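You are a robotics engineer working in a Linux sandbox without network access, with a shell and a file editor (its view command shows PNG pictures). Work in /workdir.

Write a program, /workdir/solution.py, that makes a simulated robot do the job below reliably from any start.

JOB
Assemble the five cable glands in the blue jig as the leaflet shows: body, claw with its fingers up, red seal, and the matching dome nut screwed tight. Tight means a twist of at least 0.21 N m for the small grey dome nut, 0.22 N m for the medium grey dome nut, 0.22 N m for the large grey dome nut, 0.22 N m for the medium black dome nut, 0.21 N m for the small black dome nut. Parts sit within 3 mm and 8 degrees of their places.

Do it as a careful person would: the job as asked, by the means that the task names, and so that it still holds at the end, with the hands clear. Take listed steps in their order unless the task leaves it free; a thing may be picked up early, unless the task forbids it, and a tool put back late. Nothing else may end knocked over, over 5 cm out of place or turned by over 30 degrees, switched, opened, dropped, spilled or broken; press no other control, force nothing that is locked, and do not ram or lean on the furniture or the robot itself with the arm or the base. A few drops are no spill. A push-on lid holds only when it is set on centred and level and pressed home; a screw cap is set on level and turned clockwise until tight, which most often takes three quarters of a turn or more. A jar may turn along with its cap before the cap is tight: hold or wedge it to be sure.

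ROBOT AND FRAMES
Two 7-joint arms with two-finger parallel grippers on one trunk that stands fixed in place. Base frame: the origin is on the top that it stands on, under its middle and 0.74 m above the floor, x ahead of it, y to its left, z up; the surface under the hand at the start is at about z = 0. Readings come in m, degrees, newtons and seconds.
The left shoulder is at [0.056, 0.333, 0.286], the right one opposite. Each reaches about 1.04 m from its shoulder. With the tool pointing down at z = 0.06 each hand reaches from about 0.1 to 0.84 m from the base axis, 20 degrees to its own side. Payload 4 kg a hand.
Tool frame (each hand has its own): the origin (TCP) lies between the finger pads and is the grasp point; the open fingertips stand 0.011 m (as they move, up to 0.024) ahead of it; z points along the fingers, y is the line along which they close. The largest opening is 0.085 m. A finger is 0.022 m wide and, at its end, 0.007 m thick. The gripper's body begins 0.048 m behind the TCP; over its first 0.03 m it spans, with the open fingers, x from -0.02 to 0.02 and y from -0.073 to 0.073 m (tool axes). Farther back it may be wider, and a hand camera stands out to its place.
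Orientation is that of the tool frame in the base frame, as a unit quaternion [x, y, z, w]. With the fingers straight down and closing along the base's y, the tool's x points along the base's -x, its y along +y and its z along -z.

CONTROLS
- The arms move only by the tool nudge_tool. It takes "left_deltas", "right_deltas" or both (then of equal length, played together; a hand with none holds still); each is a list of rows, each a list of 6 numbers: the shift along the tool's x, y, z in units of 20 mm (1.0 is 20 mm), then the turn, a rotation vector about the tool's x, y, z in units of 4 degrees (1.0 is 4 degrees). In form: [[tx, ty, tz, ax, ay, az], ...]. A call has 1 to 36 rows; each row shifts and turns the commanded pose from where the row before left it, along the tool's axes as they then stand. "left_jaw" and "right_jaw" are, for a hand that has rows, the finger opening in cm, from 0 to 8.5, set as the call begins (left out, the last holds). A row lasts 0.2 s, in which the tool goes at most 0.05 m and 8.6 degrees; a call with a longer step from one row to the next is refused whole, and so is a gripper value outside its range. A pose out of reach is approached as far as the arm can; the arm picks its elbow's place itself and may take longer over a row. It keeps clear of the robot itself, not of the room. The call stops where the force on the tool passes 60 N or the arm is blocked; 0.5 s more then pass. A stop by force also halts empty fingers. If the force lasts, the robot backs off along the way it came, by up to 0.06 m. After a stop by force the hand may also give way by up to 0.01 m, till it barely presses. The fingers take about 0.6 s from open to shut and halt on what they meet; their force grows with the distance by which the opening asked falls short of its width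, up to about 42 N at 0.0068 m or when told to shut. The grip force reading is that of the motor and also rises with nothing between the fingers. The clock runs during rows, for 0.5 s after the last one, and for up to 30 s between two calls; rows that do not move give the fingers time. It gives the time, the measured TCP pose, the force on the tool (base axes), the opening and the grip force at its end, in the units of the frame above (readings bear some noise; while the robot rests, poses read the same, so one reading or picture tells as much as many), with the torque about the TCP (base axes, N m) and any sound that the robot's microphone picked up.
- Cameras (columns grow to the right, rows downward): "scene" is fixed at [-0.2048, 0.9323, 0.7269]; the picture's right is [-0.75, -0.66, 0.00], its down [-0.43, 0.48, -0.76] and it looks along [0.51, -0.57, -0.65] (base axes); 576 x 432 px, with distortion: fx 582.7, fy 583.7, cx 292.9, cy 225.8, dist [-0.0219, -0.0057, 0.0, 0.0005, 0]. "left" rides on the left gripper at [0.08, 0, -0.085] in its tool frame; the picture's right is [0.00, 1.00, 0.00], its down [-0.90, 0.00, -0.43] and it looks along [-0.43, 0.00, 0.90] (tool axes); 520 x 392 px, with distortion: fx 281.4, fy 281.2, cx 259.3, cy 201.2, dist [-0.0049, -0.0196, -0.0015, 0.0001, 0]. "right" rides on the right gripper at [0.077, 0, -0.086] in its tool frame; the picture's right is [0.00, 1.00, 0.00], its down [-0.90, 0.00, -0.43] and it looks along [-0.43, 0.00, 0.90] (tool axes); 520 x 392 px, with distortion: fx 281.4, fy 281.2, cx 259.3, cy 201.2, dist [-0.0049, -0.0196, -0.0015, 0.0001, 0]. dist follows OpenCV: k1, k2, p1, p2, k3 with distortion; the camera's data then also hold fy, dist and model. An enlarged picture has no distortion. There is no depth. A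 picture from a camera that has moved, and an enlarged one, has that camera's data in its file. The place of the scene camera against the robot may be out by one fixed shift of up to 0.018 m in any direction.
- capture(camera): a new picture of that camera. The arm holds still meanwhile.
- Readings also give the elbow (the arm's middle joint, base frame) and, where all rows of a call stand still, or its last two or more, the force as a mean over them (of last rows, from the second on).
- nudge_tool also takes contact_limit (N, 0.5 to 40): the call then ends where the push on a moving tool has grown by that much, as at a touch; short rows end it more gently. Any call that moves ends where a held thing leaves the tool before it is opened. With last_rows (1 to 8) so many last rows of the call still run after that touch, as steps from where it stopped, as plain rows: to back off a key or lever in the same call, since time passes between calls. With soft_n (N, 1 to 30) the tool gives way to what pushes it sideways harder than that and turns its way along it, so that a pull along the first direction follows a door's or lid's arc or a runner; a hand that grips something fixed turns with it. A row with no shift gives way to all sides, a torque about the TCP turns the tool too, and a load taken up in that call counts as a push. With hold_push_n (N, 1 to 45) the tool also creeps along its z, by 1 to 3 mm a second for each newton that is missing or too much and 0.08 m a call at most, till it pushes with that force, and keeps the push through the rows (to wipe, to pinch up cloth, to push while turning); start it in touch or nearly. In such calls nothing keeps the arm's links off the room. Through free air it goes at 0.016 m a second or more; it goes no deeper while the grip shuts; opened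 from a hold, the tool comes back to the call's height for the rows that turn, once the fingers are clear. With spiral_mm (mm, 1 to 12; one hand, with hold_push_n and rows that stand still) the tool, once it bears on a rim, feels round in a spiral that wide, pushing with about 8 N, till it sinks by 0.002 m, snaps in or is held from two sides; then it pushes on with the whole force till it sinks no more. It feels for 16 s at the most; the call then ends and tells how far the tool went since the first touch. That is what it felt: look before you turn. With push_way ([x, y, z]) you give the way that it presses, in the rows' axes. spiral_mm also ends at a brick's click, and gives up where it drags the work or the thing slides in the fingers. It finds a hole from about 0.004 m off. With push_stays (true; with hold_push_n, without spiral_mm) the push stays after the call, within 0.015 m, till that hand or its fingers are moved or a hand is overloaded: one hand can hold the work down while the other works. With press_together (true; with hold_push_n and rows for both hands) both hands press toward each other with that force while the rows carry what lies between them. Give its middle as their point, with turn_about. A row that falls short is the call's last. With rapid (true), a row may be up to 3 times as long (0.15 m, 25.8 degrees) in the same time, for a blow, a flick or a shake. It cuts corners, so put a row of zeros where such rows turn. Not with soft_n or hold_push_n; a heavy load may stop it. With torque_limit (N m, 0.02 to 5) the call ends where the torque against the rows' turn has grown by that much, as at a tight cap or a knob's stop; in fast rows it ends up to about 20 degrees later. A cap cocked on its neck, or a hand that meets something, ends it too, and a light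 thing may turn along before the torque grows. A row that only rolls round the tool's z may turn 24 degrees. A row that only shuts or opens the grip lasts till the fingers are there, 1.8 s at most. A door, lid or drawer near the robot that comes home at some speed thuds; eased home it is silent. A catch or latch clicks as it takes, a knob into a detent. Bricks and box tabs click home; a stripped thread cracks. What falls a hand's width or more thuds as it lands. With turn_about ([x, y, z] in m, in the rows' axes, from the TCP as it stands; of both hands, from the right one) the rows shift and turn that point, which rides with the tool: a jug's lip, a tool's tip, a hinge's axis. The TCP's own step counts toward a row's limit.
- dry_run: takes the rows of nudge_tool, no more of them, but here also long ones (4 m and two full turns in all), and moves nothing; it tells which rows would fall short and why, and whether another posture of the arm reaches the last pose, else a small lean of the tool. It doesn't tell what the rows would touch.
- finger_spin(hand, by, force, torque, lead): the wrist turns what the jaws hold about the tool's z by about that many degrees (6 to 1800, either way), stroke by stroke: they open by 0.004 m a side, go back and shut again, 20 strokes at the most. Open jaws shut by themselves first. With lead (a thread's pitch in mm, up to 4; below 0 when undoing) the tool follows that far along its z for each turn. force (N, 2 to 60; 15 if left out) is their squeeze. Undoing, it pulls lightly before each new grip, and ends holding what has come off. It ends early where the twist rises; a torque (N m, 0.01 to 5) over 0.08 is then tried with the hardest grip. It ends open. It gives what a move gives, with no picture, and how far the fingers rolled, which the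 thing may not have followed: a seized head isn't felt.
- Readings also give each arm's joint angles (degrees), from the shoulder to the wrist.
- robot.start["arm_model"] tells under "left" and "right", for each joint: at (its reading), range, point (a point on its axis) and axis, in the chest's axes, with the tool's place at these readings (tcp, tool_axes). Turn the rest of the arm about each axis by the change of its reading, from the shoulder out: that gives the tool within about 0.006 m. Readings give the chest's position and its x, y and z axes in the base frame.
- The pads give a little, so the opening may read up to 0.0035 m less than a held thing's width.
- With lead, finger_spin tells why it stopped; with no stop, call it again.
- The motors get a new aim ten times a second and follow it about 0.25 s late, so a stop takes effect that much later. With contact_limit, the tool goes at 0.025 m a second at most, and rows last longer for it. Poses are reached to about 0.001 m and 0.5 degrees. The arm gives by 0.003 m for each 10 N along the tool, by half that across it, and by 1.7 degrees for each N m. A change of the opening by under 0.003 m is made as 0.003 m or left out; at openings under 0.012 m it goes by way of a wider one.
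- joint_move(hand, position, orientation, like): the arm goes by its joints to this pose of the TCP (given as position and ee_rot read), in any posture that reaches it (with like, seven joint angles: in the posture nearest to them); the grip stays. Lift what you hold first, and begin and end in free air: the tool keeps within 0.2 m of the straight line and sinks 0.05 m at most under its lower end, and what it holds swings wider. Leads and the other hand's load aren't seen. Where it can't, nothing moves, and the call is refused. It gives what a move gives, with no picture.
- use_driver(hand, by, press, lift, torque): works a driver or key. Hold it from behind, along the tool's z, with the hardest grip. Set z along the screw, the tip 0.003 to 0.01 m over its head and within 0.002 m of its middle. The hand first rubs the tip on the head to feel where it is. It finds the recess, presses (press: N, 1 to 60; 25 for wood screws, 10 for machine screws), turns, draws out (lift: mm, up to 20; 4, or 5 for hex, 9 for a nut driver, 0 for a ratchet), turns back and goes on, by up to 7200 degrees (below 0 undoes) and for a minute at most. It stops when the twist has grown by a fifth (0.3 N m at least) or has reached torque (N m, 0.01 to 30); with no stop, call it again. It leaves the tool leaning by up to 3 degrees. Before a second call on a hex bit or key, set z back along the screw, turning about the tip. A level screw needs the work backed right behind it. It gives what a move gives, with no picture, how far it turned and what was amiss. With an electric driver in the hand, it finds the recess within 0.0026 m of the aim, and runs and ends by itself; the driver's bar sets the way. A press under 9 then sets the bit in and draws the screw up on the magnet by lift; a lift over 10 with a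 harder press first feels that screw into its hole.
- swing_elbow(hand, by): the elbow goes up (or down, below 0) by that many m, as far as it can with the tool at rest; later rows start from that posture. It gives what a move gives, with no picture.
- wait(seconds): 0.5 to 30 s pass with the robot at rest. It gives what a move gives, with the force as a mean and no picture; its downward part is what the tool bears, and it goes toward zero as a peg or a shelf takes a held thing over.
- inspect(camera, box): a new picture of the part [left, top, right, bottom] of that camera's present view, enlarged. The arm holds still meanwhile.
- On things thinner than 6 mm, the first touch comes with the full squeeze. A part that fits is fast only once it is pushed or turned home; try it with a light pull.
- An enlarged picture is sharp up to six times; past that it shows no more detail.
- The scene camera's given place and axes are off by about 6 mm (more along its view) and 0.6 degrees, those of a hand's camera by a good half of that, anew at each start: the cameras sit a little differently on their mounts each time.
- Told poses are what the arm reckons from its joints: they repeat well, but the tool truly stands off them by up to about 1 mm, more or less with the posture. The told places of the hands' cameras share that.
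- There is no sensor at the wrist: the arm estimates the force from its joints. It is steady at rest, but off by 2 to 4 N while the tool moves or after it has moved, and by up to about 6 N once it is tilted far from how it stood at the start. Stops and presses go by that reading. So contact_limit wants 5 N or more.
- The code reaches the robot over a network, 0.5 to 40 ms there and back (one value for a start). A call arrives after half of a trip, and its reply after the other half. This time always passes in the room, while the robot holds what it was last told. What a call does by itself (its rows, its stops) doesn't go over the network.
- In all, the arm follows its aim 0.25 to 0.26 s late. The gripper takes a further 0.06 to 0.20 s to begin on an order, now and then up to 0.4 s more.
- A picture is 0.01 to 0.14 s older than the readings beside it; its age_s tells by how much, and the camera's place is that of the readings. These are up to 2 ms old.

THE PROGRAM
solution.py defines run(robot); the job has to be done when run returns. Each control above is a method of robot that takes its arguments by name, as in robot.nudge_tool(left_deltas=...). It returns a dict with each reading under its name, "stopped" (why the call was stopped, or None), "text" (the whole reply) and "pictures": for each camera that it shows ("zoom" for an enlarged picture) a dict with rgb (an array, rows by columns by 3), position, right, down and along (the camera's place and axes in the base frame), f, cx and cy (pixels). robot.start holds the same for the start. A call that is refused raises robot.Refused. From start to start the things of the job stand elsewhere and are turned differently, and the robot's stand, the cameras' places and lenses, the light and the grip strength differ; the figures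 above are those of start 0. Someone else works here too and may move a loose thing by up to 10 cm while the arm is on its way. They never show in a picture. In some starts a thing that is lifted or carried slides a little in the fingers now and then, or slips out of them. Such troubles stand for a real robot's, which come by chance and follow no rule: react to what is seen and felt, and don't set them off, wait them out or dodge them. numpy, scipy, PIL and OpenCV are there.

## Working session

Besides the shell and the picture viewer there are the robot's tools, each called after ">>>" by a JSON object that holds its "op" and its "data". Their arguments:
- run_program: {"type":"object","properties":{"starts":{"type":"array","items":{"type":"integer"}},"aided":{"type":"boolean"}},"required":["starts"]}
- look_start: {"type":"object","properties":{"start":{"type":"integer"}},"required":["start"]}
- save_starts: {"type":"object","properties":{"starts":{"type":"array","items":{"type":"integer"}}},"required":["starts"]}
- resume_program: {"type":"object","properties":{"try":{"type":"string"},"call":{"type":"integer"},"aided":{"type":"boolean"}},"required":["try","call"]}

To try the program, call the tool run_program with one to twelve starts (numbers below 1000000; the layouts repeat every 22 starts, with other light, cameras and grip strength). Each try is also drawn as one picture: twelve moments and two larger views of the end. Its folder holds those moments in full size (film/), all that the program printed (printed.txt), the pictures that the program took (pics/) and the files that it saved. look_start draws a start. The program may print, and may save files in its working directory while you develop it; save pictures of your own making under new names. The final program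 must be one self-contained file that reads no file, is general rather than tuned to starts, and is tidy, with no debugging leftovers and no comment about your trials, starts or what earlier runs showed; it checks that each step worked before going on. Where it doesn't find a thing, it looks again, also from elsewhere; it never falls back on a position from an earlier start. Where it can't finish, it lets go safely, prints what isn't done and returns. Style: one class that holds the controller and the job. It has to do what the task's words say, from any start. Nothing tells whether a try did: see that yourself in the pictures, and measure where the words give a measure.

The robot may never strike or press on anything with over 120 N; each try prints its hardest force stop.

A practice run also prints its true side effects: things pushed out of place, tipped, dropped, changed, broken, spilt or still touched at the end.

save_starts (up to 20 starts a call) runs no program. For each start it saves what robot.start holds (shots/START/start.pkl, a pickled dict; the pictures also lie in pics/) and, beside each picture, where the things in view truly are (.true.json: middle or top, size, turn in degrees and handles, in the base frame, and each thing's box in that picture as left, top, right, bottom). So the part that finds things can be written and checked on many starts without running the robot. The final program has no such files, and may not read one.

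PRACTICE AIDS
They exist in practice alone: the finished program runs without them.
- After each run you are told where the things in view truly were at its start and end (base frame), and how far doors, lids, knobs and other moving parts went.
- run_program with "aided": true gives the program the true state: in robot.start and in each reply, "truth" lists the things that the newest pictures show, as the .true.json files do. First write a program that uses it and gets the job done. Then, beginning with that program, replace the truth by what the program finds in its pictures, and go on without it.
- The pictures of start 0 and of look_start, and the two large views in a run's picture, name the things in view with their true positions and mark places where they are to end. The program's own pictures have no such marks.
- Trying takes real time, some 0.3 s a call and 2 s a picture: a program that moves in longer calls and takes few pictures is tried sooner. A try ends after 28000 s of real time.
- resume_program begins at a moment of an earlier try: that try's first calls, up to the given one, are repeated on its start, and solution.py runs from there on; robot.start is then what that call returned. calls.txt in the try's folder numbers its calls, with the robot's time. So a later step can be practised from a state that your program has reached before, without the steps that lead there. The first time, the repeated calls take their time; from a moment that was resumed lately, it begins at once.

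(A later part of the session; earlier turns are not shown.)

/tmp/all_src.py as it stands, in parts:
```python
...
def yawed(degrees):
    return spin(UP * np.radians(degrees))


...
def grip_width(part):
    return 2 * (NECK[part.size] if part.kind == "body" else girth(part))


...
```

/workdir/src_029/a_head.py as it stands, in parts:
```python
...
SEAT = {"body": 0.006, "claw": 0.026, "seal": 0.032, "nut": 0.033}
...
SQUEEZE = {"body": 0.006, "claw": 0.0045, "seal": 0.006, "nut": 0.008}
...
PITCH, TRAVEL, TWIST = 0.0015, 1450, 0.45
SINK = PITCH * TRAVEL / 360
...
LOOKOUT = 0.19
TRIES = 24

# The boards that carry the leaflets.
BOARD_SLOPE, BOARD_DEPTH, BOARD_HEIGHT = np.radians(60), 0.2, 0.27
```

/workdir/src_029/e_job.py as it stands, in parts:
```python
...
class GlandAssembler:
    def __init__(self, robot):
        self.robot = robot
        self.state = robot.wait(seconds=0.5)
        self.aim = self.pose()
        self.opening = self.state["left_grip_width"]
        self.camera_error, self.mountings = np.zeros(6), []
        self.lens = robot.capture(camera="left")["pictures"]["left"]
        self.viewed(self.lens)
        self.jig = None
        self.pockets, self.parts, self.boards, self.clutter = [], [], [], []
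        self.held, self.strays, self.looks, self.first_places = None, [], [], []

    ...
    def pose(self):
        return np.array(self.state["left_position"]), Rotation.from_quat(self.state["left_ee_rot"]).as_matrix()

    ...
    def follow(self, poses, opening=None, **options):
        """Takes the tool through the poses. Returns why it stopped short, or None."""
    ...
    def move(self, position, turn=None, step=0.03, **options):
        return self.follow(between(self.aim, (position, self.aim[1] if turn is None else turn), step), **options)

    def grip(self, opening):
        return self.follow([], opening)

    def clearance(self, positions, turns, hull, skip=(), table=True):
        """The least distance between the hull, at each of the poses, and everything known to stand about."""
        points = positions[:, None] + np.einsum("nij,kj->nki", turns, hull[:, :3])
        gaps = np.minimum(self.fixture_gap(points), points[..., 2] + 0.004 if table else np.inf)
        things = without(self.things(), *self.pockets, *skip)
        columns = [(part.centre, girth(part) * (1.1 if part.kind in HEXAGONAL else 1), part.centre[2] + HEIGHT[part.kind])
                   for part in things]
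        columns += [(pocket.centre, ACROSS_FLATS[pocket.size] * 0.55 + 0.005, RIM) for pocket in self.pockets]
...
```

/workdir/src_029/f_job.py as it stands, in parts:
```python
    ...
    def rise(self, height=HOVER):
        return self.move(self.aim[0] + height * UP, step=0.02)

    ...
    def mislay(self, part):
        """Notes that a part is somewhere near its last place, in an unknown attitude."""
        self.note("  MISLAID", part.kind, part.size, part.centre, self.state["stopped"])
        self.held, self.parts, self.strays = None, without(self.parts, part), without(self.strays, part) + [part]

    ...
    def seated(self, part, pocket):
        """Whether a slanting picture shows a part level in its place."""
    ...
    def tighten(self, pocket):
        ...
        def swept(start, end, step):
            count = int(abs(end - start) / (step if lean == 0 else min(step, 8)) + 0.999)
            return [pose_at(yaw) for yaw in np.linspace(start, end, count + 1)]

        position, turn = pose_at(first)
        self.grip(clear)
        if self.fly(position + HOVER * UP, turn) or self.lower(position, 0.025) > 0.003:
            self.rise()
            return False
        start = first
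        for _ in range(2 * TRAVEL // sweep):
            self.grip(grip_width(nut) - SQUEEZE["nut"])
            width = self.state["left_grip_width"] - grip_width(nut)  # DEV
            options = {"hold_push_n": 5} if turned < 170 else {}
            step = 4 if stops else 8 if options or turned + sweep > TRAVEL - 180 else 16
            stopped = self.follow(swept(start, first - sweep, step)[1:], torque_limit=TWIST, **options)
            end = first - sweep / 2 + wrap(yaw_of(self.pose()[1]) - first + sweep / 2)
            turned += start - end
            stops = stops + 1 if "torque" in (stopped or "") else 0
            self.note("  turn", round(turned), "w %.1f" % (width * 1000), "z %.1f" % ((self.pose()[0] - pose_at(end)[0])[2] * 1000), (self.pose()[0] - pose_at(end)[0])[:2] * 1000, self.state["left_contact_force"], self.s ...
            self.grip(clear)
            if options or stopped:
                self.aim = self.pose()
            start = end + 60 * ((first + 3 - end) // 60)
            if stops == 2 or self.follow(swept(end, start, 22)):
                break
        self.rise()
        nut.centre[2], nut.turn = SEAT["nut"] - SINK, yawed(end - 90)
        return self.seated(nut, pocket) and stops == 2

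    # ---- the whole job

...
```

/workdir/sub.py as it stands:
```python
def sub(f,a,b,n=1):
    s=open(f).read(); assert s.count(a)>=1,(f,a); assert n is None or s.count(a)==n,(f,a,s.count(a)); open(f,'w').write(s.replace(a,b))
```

```bash
cd /workdir && cat src/b_vis.py
```

```text
# ---------------------------------------------------------------- geometry

def unit(v):
    return v / np.maximum(np.linalg.norm(v, axis=-1, keepdims=True), 1e-12)


def spin(vector):
    """Rotation matrix of a rotation vector in radians."""
    return cv2.Rodrigues(np.asarray(vector, float))[0]


def yawed(degrees):
    return spin(UP * np.radians(degrees))


def wrap(angle, period=360.0):
    return (angle + period / 2) % period - period / 2


def hex_radius(x, y):
    x, y = np.abs(x), np.abs(y)
    return np.maximum(x, 0.5 * x + 0.8660254 * y)


def shape(kind, size):
    """A thing in its own frame: solids (inner, outer, bottom, top) and edges (radius, height), round and hexagonal."""
    flat, neck, bore, ring = ACROSS_FLATS[size] / 2, NECK[size], BORE[size], RING[size]
    wall, hole, stub = ring - 0.0027, HOLE[size], STUB[size]
    form = SimpleNamespace(tubes=[], hexagons=[], circles=[], underside=[], loops=[], dome=None)
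    if kind == "pocket":
        form.hexagons = [(flat + 0.0016, flat + 0.0046, 0.004, RIM)]
        form.loops = [(flat + 0.0046, RIM), (flat + 0.0016, RIM), (flat + 0.0005, RIM - 0.0015)]
    elif kind == "body":
        form.tubes = [(wall, stub, 0.0008, 0.020), (bore, neck, 0.016, 0.030), (wall, stub - 0.0008, 0, 0.002)]
        form.hexagons = [(wall, flat, 0.0093, 0.0163)]
        form.circles = [(neck - 0.001, 0.030), (neck, 0.0295), (bore, 0.030), (neck, 0.0188), (wall, 0.0205), (wall, 0.0006)]
        form.underside = [(stub - 0.0008, 0), (stub, 0.0008), (stub, 0.0093)]
        form.loops = [(flat, 0.0163), (flat, 0.0093)]
    elif kind == "claw":
        form.tubes = [(wall, ring, 0, 0.018)]
        form.circles = [(ring - 0.0003, 0.018), (wall, 0.018), (ring, COLLAR), (ring, 0), (wall, 0)]
    elif kind == "seal":
        form.tubes = [(0, wall - 0.001, 0, 0.012), (0, ring, 0.012, 0.016)]
        form.circles = [(ring - 0.0002, 0.0155), (RECESS[size], 0.016), (wall - 0.001, 0)]
        form.underside = [(ring - 0.0002, 0.0123)]
    else:
        form.tubes = [(neck, flat - 0.0005, 0.013, 0.020), (hole, flat - 0.003, 0.0225, 0.025)]
        form.hexagons = [(neck, flat, 0, 0.013)]
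        form.circles = [(hole + 0.0002, 0.025), (hole, 0.022)]
        form.underside = [(neck + 0.0003, 0)]
        form.loops = [(flat, 0.0132), (flat, 0)]
        form.dome = (flat - 0.0003 - DOME, 0.025 - DOME)
    return form


def inside(form, points, slack=3e-4):
    x, y, z = points[..., 0], points[..., 1], points[..., 2]
    r = np.hypot(x, y)
    hit = np.zeros(r.shape, bool)
    for solids, extent in ((form.tubes, r), (form.hexagons, hex_radius(x, y))):
        for inner, outer, low, high in solids:
            hit |= (extent > inner + slack) & (extent < outer - slack) & (z > low + slack) & (z < high - slack)
    if form.dome:
        radius, height = form.dome
        hit |= np.hypot(r - radius, z - height) < DOME - slack
    return hit


def line(start, end, step):
    count = max(2, int(np.linalg.norm(end - start) / step))
    points = start + (end - start) * ((np.arange(count) + 0.5) / count)[:, None]
    return points, np.tile(unit(end - start), (count, 1))


def circle(radius, z, step):
    a = np.linspace(0, 2 * np.pi, max(12, int(2 * np.pi * radius / step)), endpoint=False)
    return (np.c_[radius * np.cos(a), radius * np.sin(a), np.full(len(a), z)],
            np.c_[-np.sin(a), np.cos(a), np.zeros(len(a))])


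def hex_corners(flat, z):
    a = np.radians(np.arange(30, 391, 60))
    return np.c_[np.cos(a), np.sin(a), 0 * a] * flat / 0.8660254 + z * UP


def joined(curves):
    return tuple(np.vstack(column) for column in zip(*curves))


def as_seen(points, eye):
    """The points as a camera at eye sees them, laid on the plane through the origin that faces it."""
    across = unit(np.cross(eye, [0.3, 0.7, 0.1]))
    flat = (points - eye) * (eye @ eye) / ((eye - points) @ eye)[:, None]
    return flat @ np.array([across, np.cross(unit(eye), across)]).T


def dome_outline(form, eye, step):
    radius, height = form.dome
    rings = [(radius + DOME * np.cos(a), height + DOME * np.sin(a)) for a in np.radians(np.arange(0, 91, 15))]
    points = np.vstack([circle(r, z, r / 10)[0] for r, z in rings + [(radius + DOME, form.loops[0][1])]])
    corners = points[cv2.convexHull(as_seen(points, eye).astype(np.float32), returnPoints=False).ravel()]
    sides = np.roll(corners, -1, 0) - corners
    ends = np.cumsum(np.linalg.norm(sides, axis=1))
    marks = np.arange(0, ends[-1], step)
    i = np.searchsorted(ends, marks)
    points = corners[i] + sides[i] - unit(sides[i]) * (ends[i] - marks)[:, None]
    above = points[:, 2] > form.loops[0][1] + 0.0005
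    return points[above], unit(sides[i])[above]


def edges_of(form, eye, step):
    """All edges and silhouettes of a form seen from eye, hidden ones too, each as points and tangents."""
    curves = [circle(radius, z, step) for radius, z in form.circles + form.underside * bool(unit(eye)[2] < 0.4)]
    for flat, z in form.loops:
        corners = hex_corners(flat, z)
        curves.append(joined(line(corners[i], corners[i + 1], step) for i in range(6)))
    if form.dome:
        curves.append(dome_outline(form, eye, step))
    distance, bearing = np.hypot(*eye[:2]), np.arctan2(eye[1], eye[0])
    if distance > max(0.05, 0.3 * abs(eye[2])):
        for _, flat, low, high in form.hexagons:
            curves.append(joined(line(a, b, step) for a, b in zip(hex_corners(flat, low)[:6], hex_corners(flat, high))))
        for _, radius, low, high in form.tubes[:0 if form.dome else 2]:
            sides = [radius * np.array([np.cos(a), np.sin(a), 0])
                     for a in bearing + np.arccos(radius / distance) * np.array([1, -1])]
            curves.append(joined(line(side + low * UP, side + high * UP, step) for side in sides))
    return curves


def covered(form, points, eye):
    rays = points[:, None] + unit(eye - points)[:, None] * np.arange(0.0008, 0.05, 0.0014)[:, None]
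    return inside(form, rays).any(1)


def period_of(kind, size):
    """The turn about its axis, in degrees, after which a part looks the same; 0 for a round one."""
    return 60 if kind in HEXAGONAL else 360 / CLAW_FINGERS[size] if kind == "claw" else 0


def slitted(points, tangents, size, step):
    """A claw's edges with the gaps between its fingers cut in."""
    period, half = np.radians(period_of("claw", size)), SLIT / 2 / RING[size]
    solid = (abs(wrap(np.arctan2(points[:, 1], points[:, 0]), period)) > 1.5 * half) | (points[:, 2] < HEIGHT["claw"] - 0.0002)
    sides = [RING[size] * np.array([np.cos(a), np.sin(a), 0]) for gap in np.arange(CLAW_FINGERS[size]) * period for a in (gap - half, gap + half)]
    return joined([(points[solid], tangents[solid])] + [line(side + COLLAR * UP, side + HEIGHT["claw"] * UP, 2 * step) for side in sides])


def contour(kind, size, eye, step=0.001, slits=False):
    """Points and tangents of the edges of a thing that show from eye, evenly spread in the picture, in its own frame."""
    form = shape(kind, size)
    points, tangents = joined(edges_of(form, eye, step))
    if slits and kind == "claw":
        points, tangents = slitted(points, tangents, size, step)
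    length = np.linalg.norm(np.cross(tangents, unit(eye - points)), axis=1) * ~covered(form, points, eye)
    kept = np.flatnonzero(np.diff(np.floor(np.cumsum(length) + 0.5), prepend=0))
    if abs(unit(eye)[2]) < 0.5:
        kept = np.delete(kept, cKDTree(as_seen(points[kept], eye)).query_pairs(0.45 * step, output_type="ndarray")[:, 1])
    return points[kept], tangents[kept]


@lru_cache(maxsize=None)
def skin(kind, size):
    """Points on the outside of a part, in its own frame."""
    form = shape(kind, size)
    rings = [circle(outer, z, outer / 3.9)[0] for _, outer, low, high in form.tubes for z in np.linspace(low, high, 5)]
    rings += [hex_corners(outer, z) for _, outer, low, high in form.hexagons for z in np.linspace(low, high, 5)]
    return np.vstack(rings)


def middle_of(part):
    return part.centre + HEIGHT[part.kind] / 2 * part.turn[:, 2]


def heading_of(turn):
    return np.degrees(np.arctan2(turn[1, 0], turn[0, 0]))


def tilt_of(turn):
    return np.degrees(np.arccos(np.clip(turn[2, 2], -1, 1)))


# ---------------------------------------------------------------- pictures

def edge_field(rgb, valid=None):
    """Edge direction as a doubled angle, scaled to at most 1 for a plain edge; also the edge strength."""
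    smooth = cv2.GaussianBlur(np.sqrt(rgb + 6), (0, 0), 0.8)
    dx, dy = cv2.Sobel(smooth, -1, 1, 0) / 8, cv2.Sobel(smooth, -1, 0, 1) / 8
    xx, yy, xy = (dx * dx).mean(2), (dy * dy).mean(2), (dx * dy).mean(2)
    floor = 5 * np.quantile((xx + yy)[valid], 0.4) + 0.07 ** 2
    return (np.dstack([xx - yy, 2 * xy]) / (xx + yy + floor)[..., None]).astype(np.float32), np.dstack([xx, yy, xy])


def make_camera(picture, error):
    """The camera of a picture, corrected by error: a shift and a turn in the camera's own axes."""
    axes = unit(np.array([picture["right"], picture["down"], picture["along"]], float))
    return SimpleNamespace(
        eye=np.array(picture["position"], float) + axes.T @ error[:3], axes=spin(error[3:]) @ axes,
        focus=np.array([picture["f"], picture.get("fy", picture["f"])]),
        centre=np.array([picture["cx"], picture["cy"]]), bend=picture.get("dist", [0, 0])[:2])


def make_view(picture, error=np.zeros(6)):
    view = make_camera(picture, error)
    view.picture, view.rgb = picture, np.asarray(picture["rgb"], np.float32)
    view.edges, view.tensor = edge_field(view.rgb)
    view.hidden = lambda points: np.zeros(len(points), bool)
    return view


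def project(view, points):
    local = (points - view.eye) @ view.axes.T
    flat = local[..., :2] / np.maximum(local[..., 2:], 1e-3)
    r2 = np.minimum((flat ** 2).sum(-1, keepdims=True), 2.0)
    return flat * (1 + view.bend[0] * r2 + view.bend[1] * r2 ** 2) * view.focus + view.centre


def in_picture(view, pixels, border=2):
    return ((pixels >= border) & (pixels <= np.array(view.rgb.shape[1::-1]) - 1 - border)).all(-1)


def on_plane(view, pixels, z):
    rays = np.c_[(np.atleast_2d(pixels) - view.centre) / view.focus, np.ones(len(np.atleast_2d(pixels)))] @ view.axes
    return view.eye + rays * (z - view.eye[2]) / np.minimum(rays[:, 2:], -0.2)


def sample(image, pixels):
    pixels = pixels.astype(np.float32)
    grid = pixels.reshape(-1, pixels.shape[-2], 2)
    return cv2.remap(image, grid, None, cv2.INTER_LINEAR).reshape(pixels.shape[:-1] + image.shape[2:])


def edge_normals(view, points, tangents):
    pixels = project(view, points)
    along = unit(project(view, points + 1e-4 * tangents) - pixels)
    return pixels, np.stack([along[..., 1], -along[..., 0]], -1)


def edge_response(view, pixels, normals):
    """How plainly an edge with the given normals shows at the pixels, from -1 to 1."""
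    field = sample(view.edges, pixels)
    nx, ny = normals[..., 0], normals[..., 1]
    return field[..., 0] * (nx * nx - ny * ny) + field[..., 1] * 2 * nx * ny


def nearest_edges(view, pixels, normals, reach):
    """Offset along the normals to the strongest edge within reach pixels, and how plain that edge is."""
    steps = np.linspace(-reach, reach, 13)
    tensor = sample(view.tensor, pixels[:, None] + normals[:, None] * steps[:, None])
    nx, ny = normals[:, :1], normals[:, 1:]
    strength = np.sqrt(np.maximum(tensor[..., 0] * nx * nx + tensor[..., 1] * ny * ny + 2 * tensor[..., 2] * nx * ny, 0))
    peak = strength.argmax(1)
    rows, k = np.arange(len(peak)), np.clip(peak, 1, 11)
    before, at, after = strength[rows, k - 1], strength[rows, k], strength[rows, k + 1]
    offset = steps[k] + (steps[1] - steps[0]) * np.clip((after - before) / (4 * at - 2 * before - 2 * after + 1e-9), -1, 1)
    plain = edge_response(view, pixels + normals * offset[:, None], normals)
    return offset, np.maximum(plain, 0) * (k == peak)


def shift(direction, reach):
    return np.r_[np.asarray(direction, float) * reach, 0, 0, 0]


def swing(axis, degrees, about=(0, 0, 0)):
    turn = np.asarray(axis, float) * np.radians(degrees)
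    return np.r_[np.cross(about, turn), turn]


def level_freedoms(thing, reach, degrees=6):
    return [shift((1, 0, 0), reach), shift((0, 1, 0), reach)] + [swing(thing.turn[:, 2], degrees)] * (thing.kind in HEXAGONAL)


def outline_of(thing, step=0.001, slits=False):
    return partial(contour, thing.kind, thing.size, step=step, slits=slits)


def shown_edges(view, outline, centre, turn):
    """The edges of a model that a view shows: points (from the centre) and tangents, their pixels and normals."""
    points, tangents = (array @ turn.T for array in outline(turn.T @ (view.eye - centre)))
    pixels, normals = edge_normals(view, centre + points, tangents)
    shown = in_picture(view, pixels) & ~view.hidden(centre + points)
    return points[shown], tangents[shown], pixels[shown], normals[shown]


def summed_response(view, pixels, normals, offsets, spacing):
    """The edge response summed over the pixels, for each row of offsets along their normals."""
    reach = int(np.abs(offsets).max()) + 2
    along = normals[:, None] * np.arange(-reach, reach + 1)[:, None]
    profile = cv2.GaussianBlur(edge_response(view, pixels[:, None] + along, normals[:, None]),
                               (int(spacing) * 2 + 3, 1), 0.35 * spacing + 0.3)
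    return profile[np.arange(len(pixels)), np.rint(offsets).astype(int) + reach].sum(1)


def fit(views, outline, centre, turn, freedoms):
    """Moves a model within the freedoms (shifts and swings about its centre) until its edges lie on the pictures'.

    outline(eye) gives the model's edges in its own frame. Up to four freedoms are searched from end to end,
    more are only followed downhill. Returns the centre, the rotation and the mean edge response.
    """
    freedoms = np.array(freedoms)
    count = {1: 41, 2: 21, 3: 13, 4: 9}.get(len(freedoms), 0)
    trials = np.array(list(product(np.linspace(-1, 1, count), repeat=len(freedoms))), np.float32)
    scale, polishes = 1.0, 3 if count else 6
    while True:
        seen = []
        for view in views:
            points, _, pixels, normals = shown_edges(view, outline, centre, turn)
            if len(points) < 20:
                return centre, turn, 0.0
            moved = centre + points + 1e-2 * (freedoms[:, None, :3] + np.cross(freedoms[:, None, 3:], points))
            seen.append((view, pixels, normals, ((project(view, moved) - pixels) * normals).sum(-1) * 1e2))
        if not polishes:
            return centre, turn, float(np.mean([edge_response(*edges[:3]).mean() for edges in seen]))
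        slopes = np.hstack([edges[3] for edges in seen])
        spacing = np.sqrt((slopes ** 2).mean(1)).max() * scale * 2 / (count - 1)
        if spacing > 0.5:
            response = sum(summed_response(*edges, trials @ (slope * scale).astype(np.float32), spacing) for *edges, slope in seen)
            step = scale * trials[response.argmax()]
            scale *= 2.6 / (count - 1)
        else:
            offset, weight = np.hstack([nearest_edges(*edges[:3], max(3.0, polishes)) for edges in seen])
            weighted = slopes * weight / (1 + (offset / max(polishes - 2, 1)) ** 2)
            step = np.linalg.solve(weighted @ slopes.T + 10 * np.eye(len(slopes)), weighted @ offset)
            polishes -= 1
        move = step @ freedoms
        centre, turn = centre + move[:3], spin(move[3:]) @ turn


def traced(view, outline, centre, turn):
    """A model's edges, in its own frame, moved onto the plain edges that a picture shows near them."""
    points, tangents, pixels, normals = shown_edges(view, outline, centre, turn)
    offset, plain = nearest_edges(view, pixels, normals, 5.0)
    depth = (centre + points - view.eye) @ view.axes[2]
    points = points + (normals * (offset * depth)[:, None] / view.focus) @ view.axes[:2]
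    return points[plain > 0.5] @ turn, tangents[plain > 0.5] @ turn


def finger_gaps(view, size, centre):
    """How far the row of gaps on top of an upright claw stands out from other patterns along that ring."""
    rings = np.array([circle(radius, HEIGHT["claw"], radius / 25)[0] for radius in RING[size] - 0.0005 * np.arange(1, 5)])
    shade = np.log(sample(view.rgb, project(view, centre + rings)) + 8).mean((0, 2))
    waves = 2 * abs(np.fft.rfft(shade)) / len(shade)
    others = waves[CLAW_FINGERS[size] + np.r_[-7:-2, 3:8]]
    return waves[CLAW_FINGERS[size]] / (np.sqrt((others ** 2).mean()) + 0.004)
```

```bash
cd /workdir && cat > ed.py <<'EOF'
from sub import sub
F='src/f_job.py'
sub('src/a_head.py','TRIES = 24\n','TRIES = 24\nTIME_LIMIT = 3600\n')
sub('src/e_job.py','self.held, self.strays, self.looks, self.first_places = None, [], [], []','self.held, self.strays, self.looks, self.first_places, self.rescues = None, [], [], [], []')
sub('src/e_job.py','''    def grip(self, opening):
        return self.follow([], opening)
''','''    def grip(self, opening):
        return self.follow([], opening)

    def settle(self):
        """Takes the free hand back to its commanded place where it has drifted from there."""
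        meant, self.aim = self.aim, (self.pose()[0], self.aim[1])
        if np.linalg.norm(meant[0] - self.aim[0]) > 0.0007:
            self.move(*meant)
        self.aim = meant
''')
sub(F,'''        start = first
        for _ in range(2 * TRAVEL // sweep):
            self.grip(grip_width(nut) - SQUEEZE["nut"])
            width = self.state["left_grip_width"] - grip_width(nut)  # DEV
''','''        start = end = first
        for _ in range(2 * TRAVEL // sweep):
            self.settle()
            self.grip(grip_width(nut) - SQUEEZE["nut"])
            width = self.state["left_grip_width"] - grip_width(nut)  # DEV
            if self.state["left_grip_width"] < grip_width(nut) - 0.003:
                self.mislay(pocket.stack.pop())
                break
''')
sub(F,'''            if stops == 2 or self.follow(swept(end, start, 22)):
                break
        self.rise()
        nut.centre[2], nut.turn = SEAT["nut"] - SINK, yawed(end - 90)
        return self.seated(nut, pocket) and stops == 2
''','''            if stops == 2 or self.follow(swept(end, start, 22)):
                break
        self.grip(clear)
        self.rise()
        nut.centre[2], nut.turn = SEAT["nut"] - (SINK if stops else PITCH * min(turned, TRAVEL) / 360), yawed(end - 90)
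        return self.seated(nut, pocket) and stops == 2
''')
EOF
sed -n '/def tighten/,/# ---- the whole job/p' src/f_job.py | head -5; cat sub.py; cat mock.py; sed -n 1,274p src/c_find.py
```

```text
    def tighten(self, pocket):
        """Screws the nut down, stroke by stroke, until two strokes in a row end at the twist. Returns whether so."""
        nut = pocket.stack[-1]
        plan = self.plan_stroke(pocket, nut)
        if not plan:
def sub(f,a,b,n=1):
    s=open(f).read(); assert s.count(a)>=1,(f,a); assert n is None or s.count(a)==n,(f,a,s.count(a)); open(f,'w').write(s.replace(a,b))
"""Kinematic stand-in for the robot with vision replaced by the truth; only for catching logic errors."""
import sys, json, glob, time, os, traceback
import numpy as np
from types import SimpleNamespace as NS
from scipy.spatial.transform import Rotation as Rot
import dev
S={}; exec(compile(open('/workdir/solution.py').read(),'/workdir/solution.py','exec'),S); globals().update({k:v for k,v in S.items() if not k.startswith('__')})
JIG=json.load(open('/workdir/jigs.json'))
def layout(s):
    J=np.r_[JIG[str(s)],0]; P=[NS(kind=t.kind,size=t.size,black=t.black,centre=np.r_[t.xy,0],turn=yawed(t.yaw)) for t in dev.truth(s)]
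    if os.path.exists(f'/workdir/layouts/{s}.json'):
        P=[NS(kind=k,size=z,black=b,centre=np.r_[x,y,0],turn=yawed(a)) for k,z,b,x,y,a in json.load(open(f'/workdir/layouts/{s}.json'))]
    rng=np.random.default_rng(s)
    for kind in HEIGHT:
        need=[(z,b and kind in HEXAGONAL) for z,b,_ in POCKETS]
        for p in P:
            if p.kind==kind: need.remove((p.size,p.black))
        for z,b in need:
            while True:
                c=J+[rng.uniform(-0.25,0.16),rng.uniform(-0.28,0.28),0]
                if (abs(c-J)[0]>0.08 or abs(c-J)[1]>0.24) and all(np.linalg.norm(c-p.centre)>0.06 for p in P) and robot_gap(c[None])[0]>0.04: break
            P.append(NS(kind=kind,size=z,black=b,centre=c,turn=yawed(rng.uniform(0,60))))
    return J,P
class Robot:
    class Refused(Exception): pass
    def __init__(s,start):
        s.J,s.parts=layout(start); s.p=np.array([0.2067,0.7817,0.306]); s.R=facing(180); s.w=0.085; s.t=0; s.held=None; s.calls=0; s.pics=0; s.nut=None; s.start={}
    def reply(s,stopped=None):
        s.calls+=1
        q,c=joints_for(s.p[None],s.R[None])
        return {'t':s.t,'left_position':s.p.tolist(),'left_ee_rot':Rot.from_matrix(s.R).as_quat().tolist(),'left_grip_width':s.w,'left_gripper_force':20,'left_joint angles':q[0].tolist(),'stopped':stopped,'left_contact_force':[0,0,0],'left_ft_torque':[0,0,0],'text':'','right_position':[0.37,-0.33,0.35]}
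    def wait(s,seconds): s.t+=seconds; return s.reply()
    def pic(s):
        s.pics+=1; s.t+=0.3
        return dict(rgb=np.zeros((392,520,3),'u1')[:392,:520],position=s.p+s.R@[0.08,0,-0.085],right=s.R[:,1],down=s.R@[-0.903,0,-0.43],along=s.R@[-0.43,0,0.903],f=281.4,cx=259.3,cy=201.2)
    def capture(s,camera): return {'pictures':{'left':s.pic()}}
    def inspect(s,camera,box):
        assert 0<=box[0]<box[2]<=520 and 0<=box[1]<box[3]<=392, box
        p=s.pic(); k=520/(box[2]-box[0]); p.update(f=281.4*k,cx=(259.3-box[0])*k,cy=(201.2-box[1])*k); return {'pictures':{'zoom':p}}
    def sync(s):
        if s.held: s.held.centre,s.held.turn=s.p+s.R@s.g[0],s.R@s.g[1]
    def joint_move(s,hand,position,orientation,like):
        s.t+=2.5
        if hand=='left': s.p,s.R=np.array(position),Rot.from_quat(orientation).as_matrix(); s.sync(); assert np.isfinite(joints_for(s.p[None],s.R[None])[1][0]),'unreachable'
        return s.reply()
    def nudge_tool(s,left_deltas,left_jaw=None,contact_limit=None,torque_limit=None,hold_push_n=None,spiral_mm=None,push_way=None):
        assert 1<=len(left_deltas)<=36; s.t+=0.5
        if left_jaw is not None:
            w=left_jaw/100; assert 0<=w<=0.085; s.t+=0.6
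            if w>s.w:
                if s.held:
                    p=s.held; on=abs(p.centre-s.J)[0]<0.01 and abs(p.centre-s.J)[1]<0.17
                    p.centre=p.centre*[1,1,0]+UP*(SEAT[p.kind] if on else 0)
                s.held=None; s.w=w
            else:
                tip=s.p+s.R[:,2]*0.02; near=[p for p in s.parts if np.linalg.norm(p.centre+UP*(TIP[p.kind]+0.004)-tip)<0.016 and w<grip_width(p)]
                if near:
                    s.held=p=max(near,key=grip_width); s.w=grip_width(p); s.g=s.R.T@(p.centre-s.p),s.R.T@p.turn
                else: s.w=w
        for r in np.array(left_deltas):
            d,a=r[:3]*0.02,r[3:]*4
            assert np.linalg.norm(d)<=0.05 and np.linalg.norm(a)<=(24 if np.abs(r[:5]).max()<1e-5 else 8.6),r
            s.p=s.p+s.R@d; s.R=s.R@spin(np.radians(a)); s.t+=max(0.2,np.linalg.norm(d)/0.025 if contact_limit else 0); s.sync()
            if not np.isfinite(joints_for(s.p[None],s.R[None])[1][0]): print('   out of reach',s.p.round(3),joints_for(s.p[None],s.R[None])[0].round())
            if torque_limit and s.held:
                s.held.turned=getattr(s.held,'turned',0)+np.linalg.norm(a)
                if s.held.turned>1465: return s.reply('the torque grew')
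        return s.reply()
def play(start):
    r=Robot(start); G=S['GlandAssembler']
    def view(picture,error=np.zeros(6)):
        v=make_camera(picture,error); v.picture=picture; v.rgb=picture['rgb']; v.hidden=lambda p:0; return v
    S['make_view']=view
    S['fit']=lambda views,outline,centre,turn,freedoms:(views[0].hidden(centre[None]+[[0,0,0.01]]),(centre.copy(),turn.copy(),0.8))[1]
    S['traced']=lambda *a:None
    S['find_plate']=lambda v:NS(centre=r.J,turn=np.eye(3))
    S['find_parts']=lambda v:[NS(kind=p.kind,size=p.size,black=p.black,centre=p.centre.copy(),turn=p.turn.copy(),score=0.8,evidence=3,whole=True,distance=np.linalg.norm(v.eye-p.centre)) for p in r.parts if p.centre[2]<0.001 and in_picture(v,project(v,p.centre[None]),25)[0]]
    S['find_furniture']=lambda *a:([(np.array([0.208,-0.208,-1]),np.array([0.41,0.235,0.27])),(np.array([0.176,-0.6,-1]),np.array([0.38,-0.358,0.27]))],[(r.J[:2]+[-0.018,-0.378],0.077,0.03)])
    if os.path.exists('log.txt'): os.remove('log.txt')
    t=time.time(); S['run'](r); L=open('log.txt').read()
    print(start,'placed',sum(p.centre[2]>0.001 for p in r.parts),'tight',sum(getattr(p,'turned',0)>1465 for p in r.parts),'t',round(r.t),'calls',r.calls,'pics',r.pics,'staged',L.count('set down'),'cpu',round(time.time()-t),[l for l in L.split('\n') if 'MISLAID' in l or 'joints' in l],flush=True)
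if __name__=='__main__':
    os.makedirs('/tmp/mock%s'%sys.argv[1],exist_ok=True); os.chdir('/tmp/mock%s'%sys.argv[1])
    for a in sys.argv[1:]:
        try: play(int(a))
        except Exception: print(a,traceback.format_exc()[-900:])


# ---------------------------------------------------------------- finding parts

def grid(low, high, z, pitch):
    """Points on a level plane; rows run along x, columns along y."""
    x, y = np.meshgrid(np.arange(low[0], high[0], pitch), np.arange(low[1], high[1], pitch), indexing="ij")
    return np.dstack([x, y, np.full(x.shape, z)])


def flatten(view, points):
    """The picture's colours at the points of a grid, and where it shows them."""
    pixels = project(view, points)
    pitch = np.linalg.norm(points[0, 0] - points[0, 1])
    shrink = pitch * view.focus[0] / np.linalg.norm(view.eye - points.mean((0, 1)))
    rgb = cv2.GaussianBlur(view.rgb, (0, 0), 0.4 * shrink) if shrink > 1.3 else view.rgb
    local = (points - view.eye) @ view.axes.T
    return sample(rgb, pixels), in_picture(view, pixels) & (local[..., 1] < CLEAR_OF_FINGERS * local[..., 2])


def footprint(view, z):
    height, width = view.rgb.shape[:2]
    corners = on_plane(view, np.array([[0, 0], [width, 0], [0, height], [width, height]], float), z)[:, :2]
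    return corners.min(0), corners.max(0)


@lru_cache(maxsize=None)
def stock_contour(kind, size, bearing, slant, slits=False):
    a, b = np.radians(bearing), np.radians(slant)
    return contour(kind, size, 0.3 * np.array([np.cos(a) * np.sin(b), np.sin(a) * np.sin(b), np.cos(b)]), 0.002, slits)


def quick_contour(kind, size, centre, turn, eye):
    """Contour in the base frame for a part at centre with rotation turn, from a stock of viewing angles."""
    local = turn.T @ (eye - centre)
    bearing = np.degrees(np.arctan2(local[1], local[0]))
    slant = 5 * round(np.degrees(np.arctan2(np.hypot(*local[:2]), local[2])) / 5)
    rest = wrap(bearing, 60) if kind in HEXAGONAL else 0
    points, tangents = stock_contour(kind, size, 10 * round(rest / 10), slant)
    turn = turn @ yawed(bearing - rest)
    return centre + points @ turn.T, tangents @ turn.T


def top_circles(kind, size):
    return {"body": (NECK[size], BORE[size]), "claw": (RING[size], RING[size] - 0.003),
            "seal": (RING[size],), "nut": (HOLE[size],)}[kind]


def circle_candidates(view):
    """Yields kind, size and foot point wherever the top circles of an upright part seem to show."""
    z, pitch = 0.02, 0.0007
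    points = grid(*footprint(view, z), z, pitch)
    rgb, valid = flatten(view, points)
    field = edge_field(rgb, valid)[0] * cv2.erode(valid.astype(np.uint8), np.ones((5, 5)))[..., None]
    row, column = np.mgrid[-36:37, -36:37]
    distance, angle = np.hypot(row, column) * pitch, np.arctan2(row, column)
    for kind, size in product(KINDS, range(3)):
        scale = (view.eye[2] - z) / (view.eye[2] - HEIGHT[kind])
        weight = sum(np.exp(-((distance - r * scale) / 0.0005) ** 2) for r in top_circles(kind, size))
        weight /= weight.sum()
        score = sum(cv2.filter2D(field[..., i], -1, (weight * wave(2 * angle)).astype(np.float32),
                                 borderType=cv2.BORDER_CONSTANT) for i, wave in enumerate((np.cos, np.sin)))
        peaks = np.argwhere((score > 0.42) & (score == cv2.dilate(score, np.ones((9, 9)))))
        for i, j in sorted(peaks, key=lambda at: -score[tuple(at)])[:12]:
            top = view.eye + (points[i, j] - view.eye) / scale
            yield kind, size, top * [1, 1, 0]


def top_colour(view, kind, size, centre, turn):
    flat = ACROSS_FLATS[size] / 2
    radius = {"body": (NECK[size] + BORE[size]) / 2, "claw": RING[size] - 0.0015,
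              "seal": RING[size] - 0.003, "nut": (HOLE[size] + flat - DOME) / 2}[kind]
    rim = centre + circle(radius, HEIGHT[kind], 0.001)[0] @ turn.T
    return np.quantile(sample(view.rgb, project(view, rim)), 0.65, axis=0)


def hue_of(rgb, table):
    """Red and blue share of colours, taken against the grey of the table."""
    r, g, b = np.moveaxis((rgb + 4) / (table + 4), -1, 0)
    return np.log(r / g), np.log(b / r)


def table_colour(view, centre):
    around = np.vstack([circle(r, 0, 0.004)[0] for r in (0.04, 0.05, 0.06, 0.07)]) + centre * [1, 1, 0]
    pixels = project(view, around)
    colours = sample(view.rgb, pixels)[in_picture(view, pixels)]
    plain = colours.max(1) < 1.45 * colours.min(1) + 4
    return np.median(colours[plain] if plain.sum() > 20 else view.rgb.reshape(-1, 3), axis=0)


def find_parts(view):
    """Upright parts on the table that the picture shows in full."""
    shifts = np.array([(x, y, 0) for x in (-7e-4, 0, 7e-4) for y in (-7e-4, 0, 7e-4)])[:, None]
    found = []
    for kind, size, centre in circle_candidates(view):
        table = table_colour(view, centre)
        colour = top_colour(view, kind, size, centre, np.eye(3))
        red, blue = hue_of(colour, table)
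        shade = np.log((colour.mean() + 1) / (table.mean() + 1))
        if (red > 0.5) != (kind == "seal") or blue > 0.6 or kind == "claw" and shade < 0:
            continue
        best = (-1,)
        for yaw in range(0, 60 if kind in HEXAGONAL else 1, 5):
            points, tangents = quick_contour(kind, size, centre, yawed(yaw), view.eye)
            pixels, normals = edge_normals(view, points + shifts, tangents)
            scores = edge_response(view, pixels, normals).mean(1)
            best = max(best, (scores.max(), yaw, int(scores.argmax()), len(points), in_picture(view, pixels).all()))
        score, yaw, nudge, count, whole = best
        centre = centre + shifts[nudge, 0]
        gaps = kind == "claw" and finger_gaps(view, size, centre) > 3.5
        if score > 0.4 and gaps == (kind == "claw"):
            found.append(SimpleNamespace(
                kind=kind, size=size, black=bool(kind in HEXAGONAL and shade < -0.1), centre=centre,
                turn=yawed(yaw), score=score, whole=whole,
                evidence=score + 0.1 * gaps + 0.04 * np.log(count) - 0.5 * np.linalg.norm(view.eye - centre)))
    kept = []
    for part in sorted(found, key=lambda p: -p.evidence):
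        if not any(overlap(part, other) for other in kept):
            kept.append(part)
    return [part for part in kept if part.whole]


def changes(rgb, before):
    """Where a picture differs from an earlier one of the same view, widened by a few pixels."""
    now, then = (np.sqrt(cv2.GaussianBlur(image, (0, 0), 1) + 6) for image in (rgb, before))
    beyond = np.maximum(now - cv2.dilate(then, np.ones((5, 5))), cv2.erode(then, np.ones((5, 5))) - now)
    return cv2.dilate((beyond.max(2) > 0.6).astype(np.uint8), np.ones((11, 11)))


def attitudes(kind, size):
    """Yields rotations of a part in all attitudes, each with its edges (from its middle) as seen from above."""
    for slant in range(0, 181, 15):
        count = max(1, round(20 * np.sin(np.radians(slant))))
        for bearing in np.unique(np.linspace(0, period_of(kind, size), 3 if count > 1 else 6, endpoint=False)):
            points, tangents = stock_contour(kind, size, bearing, slant, slits=True)
            for heading in np.arange(count) * 360 / count:
                turn = yawed(heading) @ spin([0, -np.radians(slant), 0]) @ yawed(-bearing)
                yield turn, (points - HEIGHT[kind] / 2 * UP) @ turn.T, tangents @ turn.T


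def likely_poses(view, part, point, cells, pitch):
    """Foot points and rotations, best first, at which a part may lie with its middle about as high as a point near it.

    The picture is laid out so that a part keeps its shape all over it, and matched with the part in every attitude.
    """
    height = view.eye[2] - point[2]
    offset = (point - view.eye)[:2]
    middle = unit(offset) * height * np.arcsinh(np.linalg.norm(offset) / height)
    chart = grid(middle - cells * pitch / 2, middle + (cells - 0.5) * pitch / 2, 0, pitch)
    points = view.eye - height * UP + unit(chart) * height * np.sinh(np.linalg.norm(chart, axis=-1, keepdims=True) / height)
    rgb, valid = flatten(view, points)
    field = edge_field(rgb, valid)[0] * (valid * sample(view.unexplained, project(view, points)))[..., None]
    field = cv2.GaussianBlur(field.astype(np.float32), (0, 0), 0.0008 / pitch)
    spectrum, matches = fft2(field[..., 0] + 1j * field[..., 1]), []
    for turn, edges, tangents in attitudes(part.kind, part.size):
        places = np.rint(edges[:, :2] / (1 - edges[:, 2:] / height) / pitch).astype(int) % cells
        kernel = np.zeros((cells, cells), np.complex64)
        np.add.at(kernel, tuple(places.T), (unit(tangents[:, :2]) @ [1, -1j]) ** 2 / len(edges))
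        score = ifft2(spectrum * fft2(kernel).conj()).real
        spot = points[np.unravel_index(score.argmax(), score.shape)]
        turn = spin(np.cross(UP, unit(view.eye - spot))) @ turn
        matches.append((score.max(), spot - HEIGHT[part.kind] / 2 * turn[:, 2], turn))
    return [match[1:] for match in sorted(matches, key=lambda match: -match[0])]


def distinct(poses, part, count):
    """The first poses of a part that differ from one another in place or attitude."""
    kept = []
    for pose in poses:
        if len(kept) < count and not any(np.linalg.norm(pose[0] - other[0]) < HEIGHT[part.kind]
                                         and pose[1][:, 2] @ other[1][:, 2] > 0.93 for other in kept):
            kept.append(pose)
    return kept


def fit_freely(views, part, centre, turn, eye):
    """Fits a part in all its freedoms, from a pose that is about right as seen from eye."""
    outline, half = outline_of(part, 0.0015, slits=True), HEIGHT[part.kind] / 2
    ray = unit(eye - centre - half * turn[:, 2])
    across = unit(np.cross(ray, [1, 0, 0]))
    sides = across, np.cross(ray, across)
    centre, turn, _ = fit(views, outline, centre, turn, [shift(ray, 0.03 if len(views) > 1 else 0.018)])
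    centre, turn, _ = fit(views, outline, centre, turn, [shift(side, 0.002) for side in sides] + [swing(ray, 12, half * turn[:, 2])])
    roll = [swing(turn[:, 2], min(20, period_of(part.kind, part.size) / 2))] * (part.kind != "seal")
    centre, turn, _ = fit(views, outline, centre, turn, [swing(axis, 12, half * turn[:, 2]) for axis in turn.T[:2]] + roll)
    centre, turn, score = fit(views, outline, centre, turn, [shift(axis, 0.001) for axis in np.eye(3)]
                              + [swing(axis, 4, half * turn[:, 2]) for axis in turn.T[:2 + len(roll)]])
    shown = len(shown_edges(views[-1], outline, centre, turn)[0]) / max(len(outline(turn.T @ (views[-1].eye - centre))[0]), 1)
    return centre, turn, score * min(shown / 0.5, 1)


def flipped(part, centre, turn):
    return centre + HEIGHT[part.kind] * turn[:, 2], turn * [1, -1, -1]


def girth(part):
    return RING[part.size] if part.kind in ("claw", "seal") else ACROSS_FLATS[part.size] / 2


def sort_of(part):
    return part.kind, part.size, part.black


def needs_of(pocket):
    """The sorts of part that a pocket still lacks, in their order."""
    return [(kind, pocket.size, pocket.black and kind in HEXAGONAL) for kind in KINDS[len(pocket.stack):]]


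def takes(pocket, part):
    return needs_of(pocket)[:1] == [sort_of(part)]


def overlap(part, other):
    return np.linalg.norm((part.centre - other.centre)[:2]) < 0.8 * (girth(part) + girth(other))


def without(things, *gone):
    return [thing for thing in things if not any(thing is other for other in gone)]


def blobs(mask):
    count, labels = cv2.connectedComponents(mask)
    return [labels == label for label in range(1, count)]


def find_furniture(views, jig, parts):
    """Big bright things round the jig: leaflet boards as boxes in the jig's frame, and the rest as columns."""
    local = grid((-0.3, -0.6), (0.36, 0.45), 0, 0.003)
    points, seen, bright = jig.centre + local @ jig.turn.T, 0, 0
    for view in views:
        rgb, valid = flatten(view, points)
        near = valid & (abs(local[..., 0]) < 0.17) & (abs(local[..., 1]) < 0.3)
        if near.sum() > 1000:
            seen, bright = seen + valid, bright + (valid & (rgb.mean(2) > 1.55 * np.median(rgb[near].mean(1))))
    share = bright / np.maximum(seen, 1)
    for part in parts:
        share *= np.linalg.norm(points - part.centre, axis=-1) > girth(part) + 0.008
    mask = cv2.morphologyEx((share > 0.6).astype(np.uint8), cv2.MORPH_CLOSE, np.ones((5, 5)))
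    fronts = mask * np.roll((share < 0.15) & (seen > 0), 4, 0) * (local[..., 0] > 0.1)
    fronts = cv2.morphologyEx(fronts.astype(np.uint8), cv2.MORPH_CLOSE, np.ones((1, 15)))
    boards, clutter = [], []
    for blob in blobs(cv2.morphologyEx(fronts, cv2.MORPH_OPEN, np.ones((1, 41)))):
        low, high = local[blob].min(0), local[blob].max(0)
        boards.append((low - [0.003, 0.006, 1], np.array([low[0] + BOARD_DEPTH, high[1] + 0.006, BOARD_HEIGHT])))
    for blob in blobs(mask):
        middle, radius = cv2.minEnclosingCircle(points[blob][:, :2].astype(np.float32))
        if 0.05 < radius < 0.1 and blob.sum() * 0.003 ** 2 > 1.3 * radius ** 2:
            clutter.append((np.array(middle), radius, 0.03))
    return boards, clutter


def find_plate(view):
    """Middle of the pocket row and rotation of the jig (x away from its labels), or None."""
    pitch = 0.002
    low, high = footprint(view, 0.008)
    points = grid(np.maximum(low, view.eye[:2] - 0.5), np.minimum(high, view.eye[:2] + 0.5), 0.008, pitch)
    rgb, valid = flatten(view, points)
    table = np.median(rgb[valid], axis=0)
    blue = cv2.morphologyEx(((hue_of(rgb, table)[1] > 0.55) & valid).astype(np.uint8), cv2.MORPH_CLOSE, np.ones((3, 3)))
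    count, labels = cv2.connectedComponents(blue)
    for label in np.argsort(-np.bincount(labels.ravel())[1:])[:4] + 1:
        spots = points[labels == label][:, :2]
        if len(spots) * pitch ** 2 < 0.018:
            break
        corners = cv2.boxPoints(cv2.minAreaRect(spots.astype(np.float32)))
        across, along = sorted((corners[1] - corners[0], corners[2] - corners[1]), key=np.linalg.norm)
        if 0.07 < np.linalg.norm(across) < 0.11 and 0.35 < np.linalg.norm(along) < 0.45:
            centre, turn = np.r_[corners.mean(0), 0], spin(UP * np.arctan2(across[1], across[0]))
            local = (points - centre) @ turn
            strip = (abs(local[..., 1]) < 0.18) & (abs(abs(local[..., 0]) - 0.033) < 0.005)
            if rgb[strip & (local[..., 0] > 0)][:, 0].mean() > rgb[strip & (local[..., 0] < 0)][:, 0].mean():
                turn = turn @ yawed(180)
            return SimpleNamespace(centre=centre + 0.004 * turn[:, 0], turn=turn)
    return None
```

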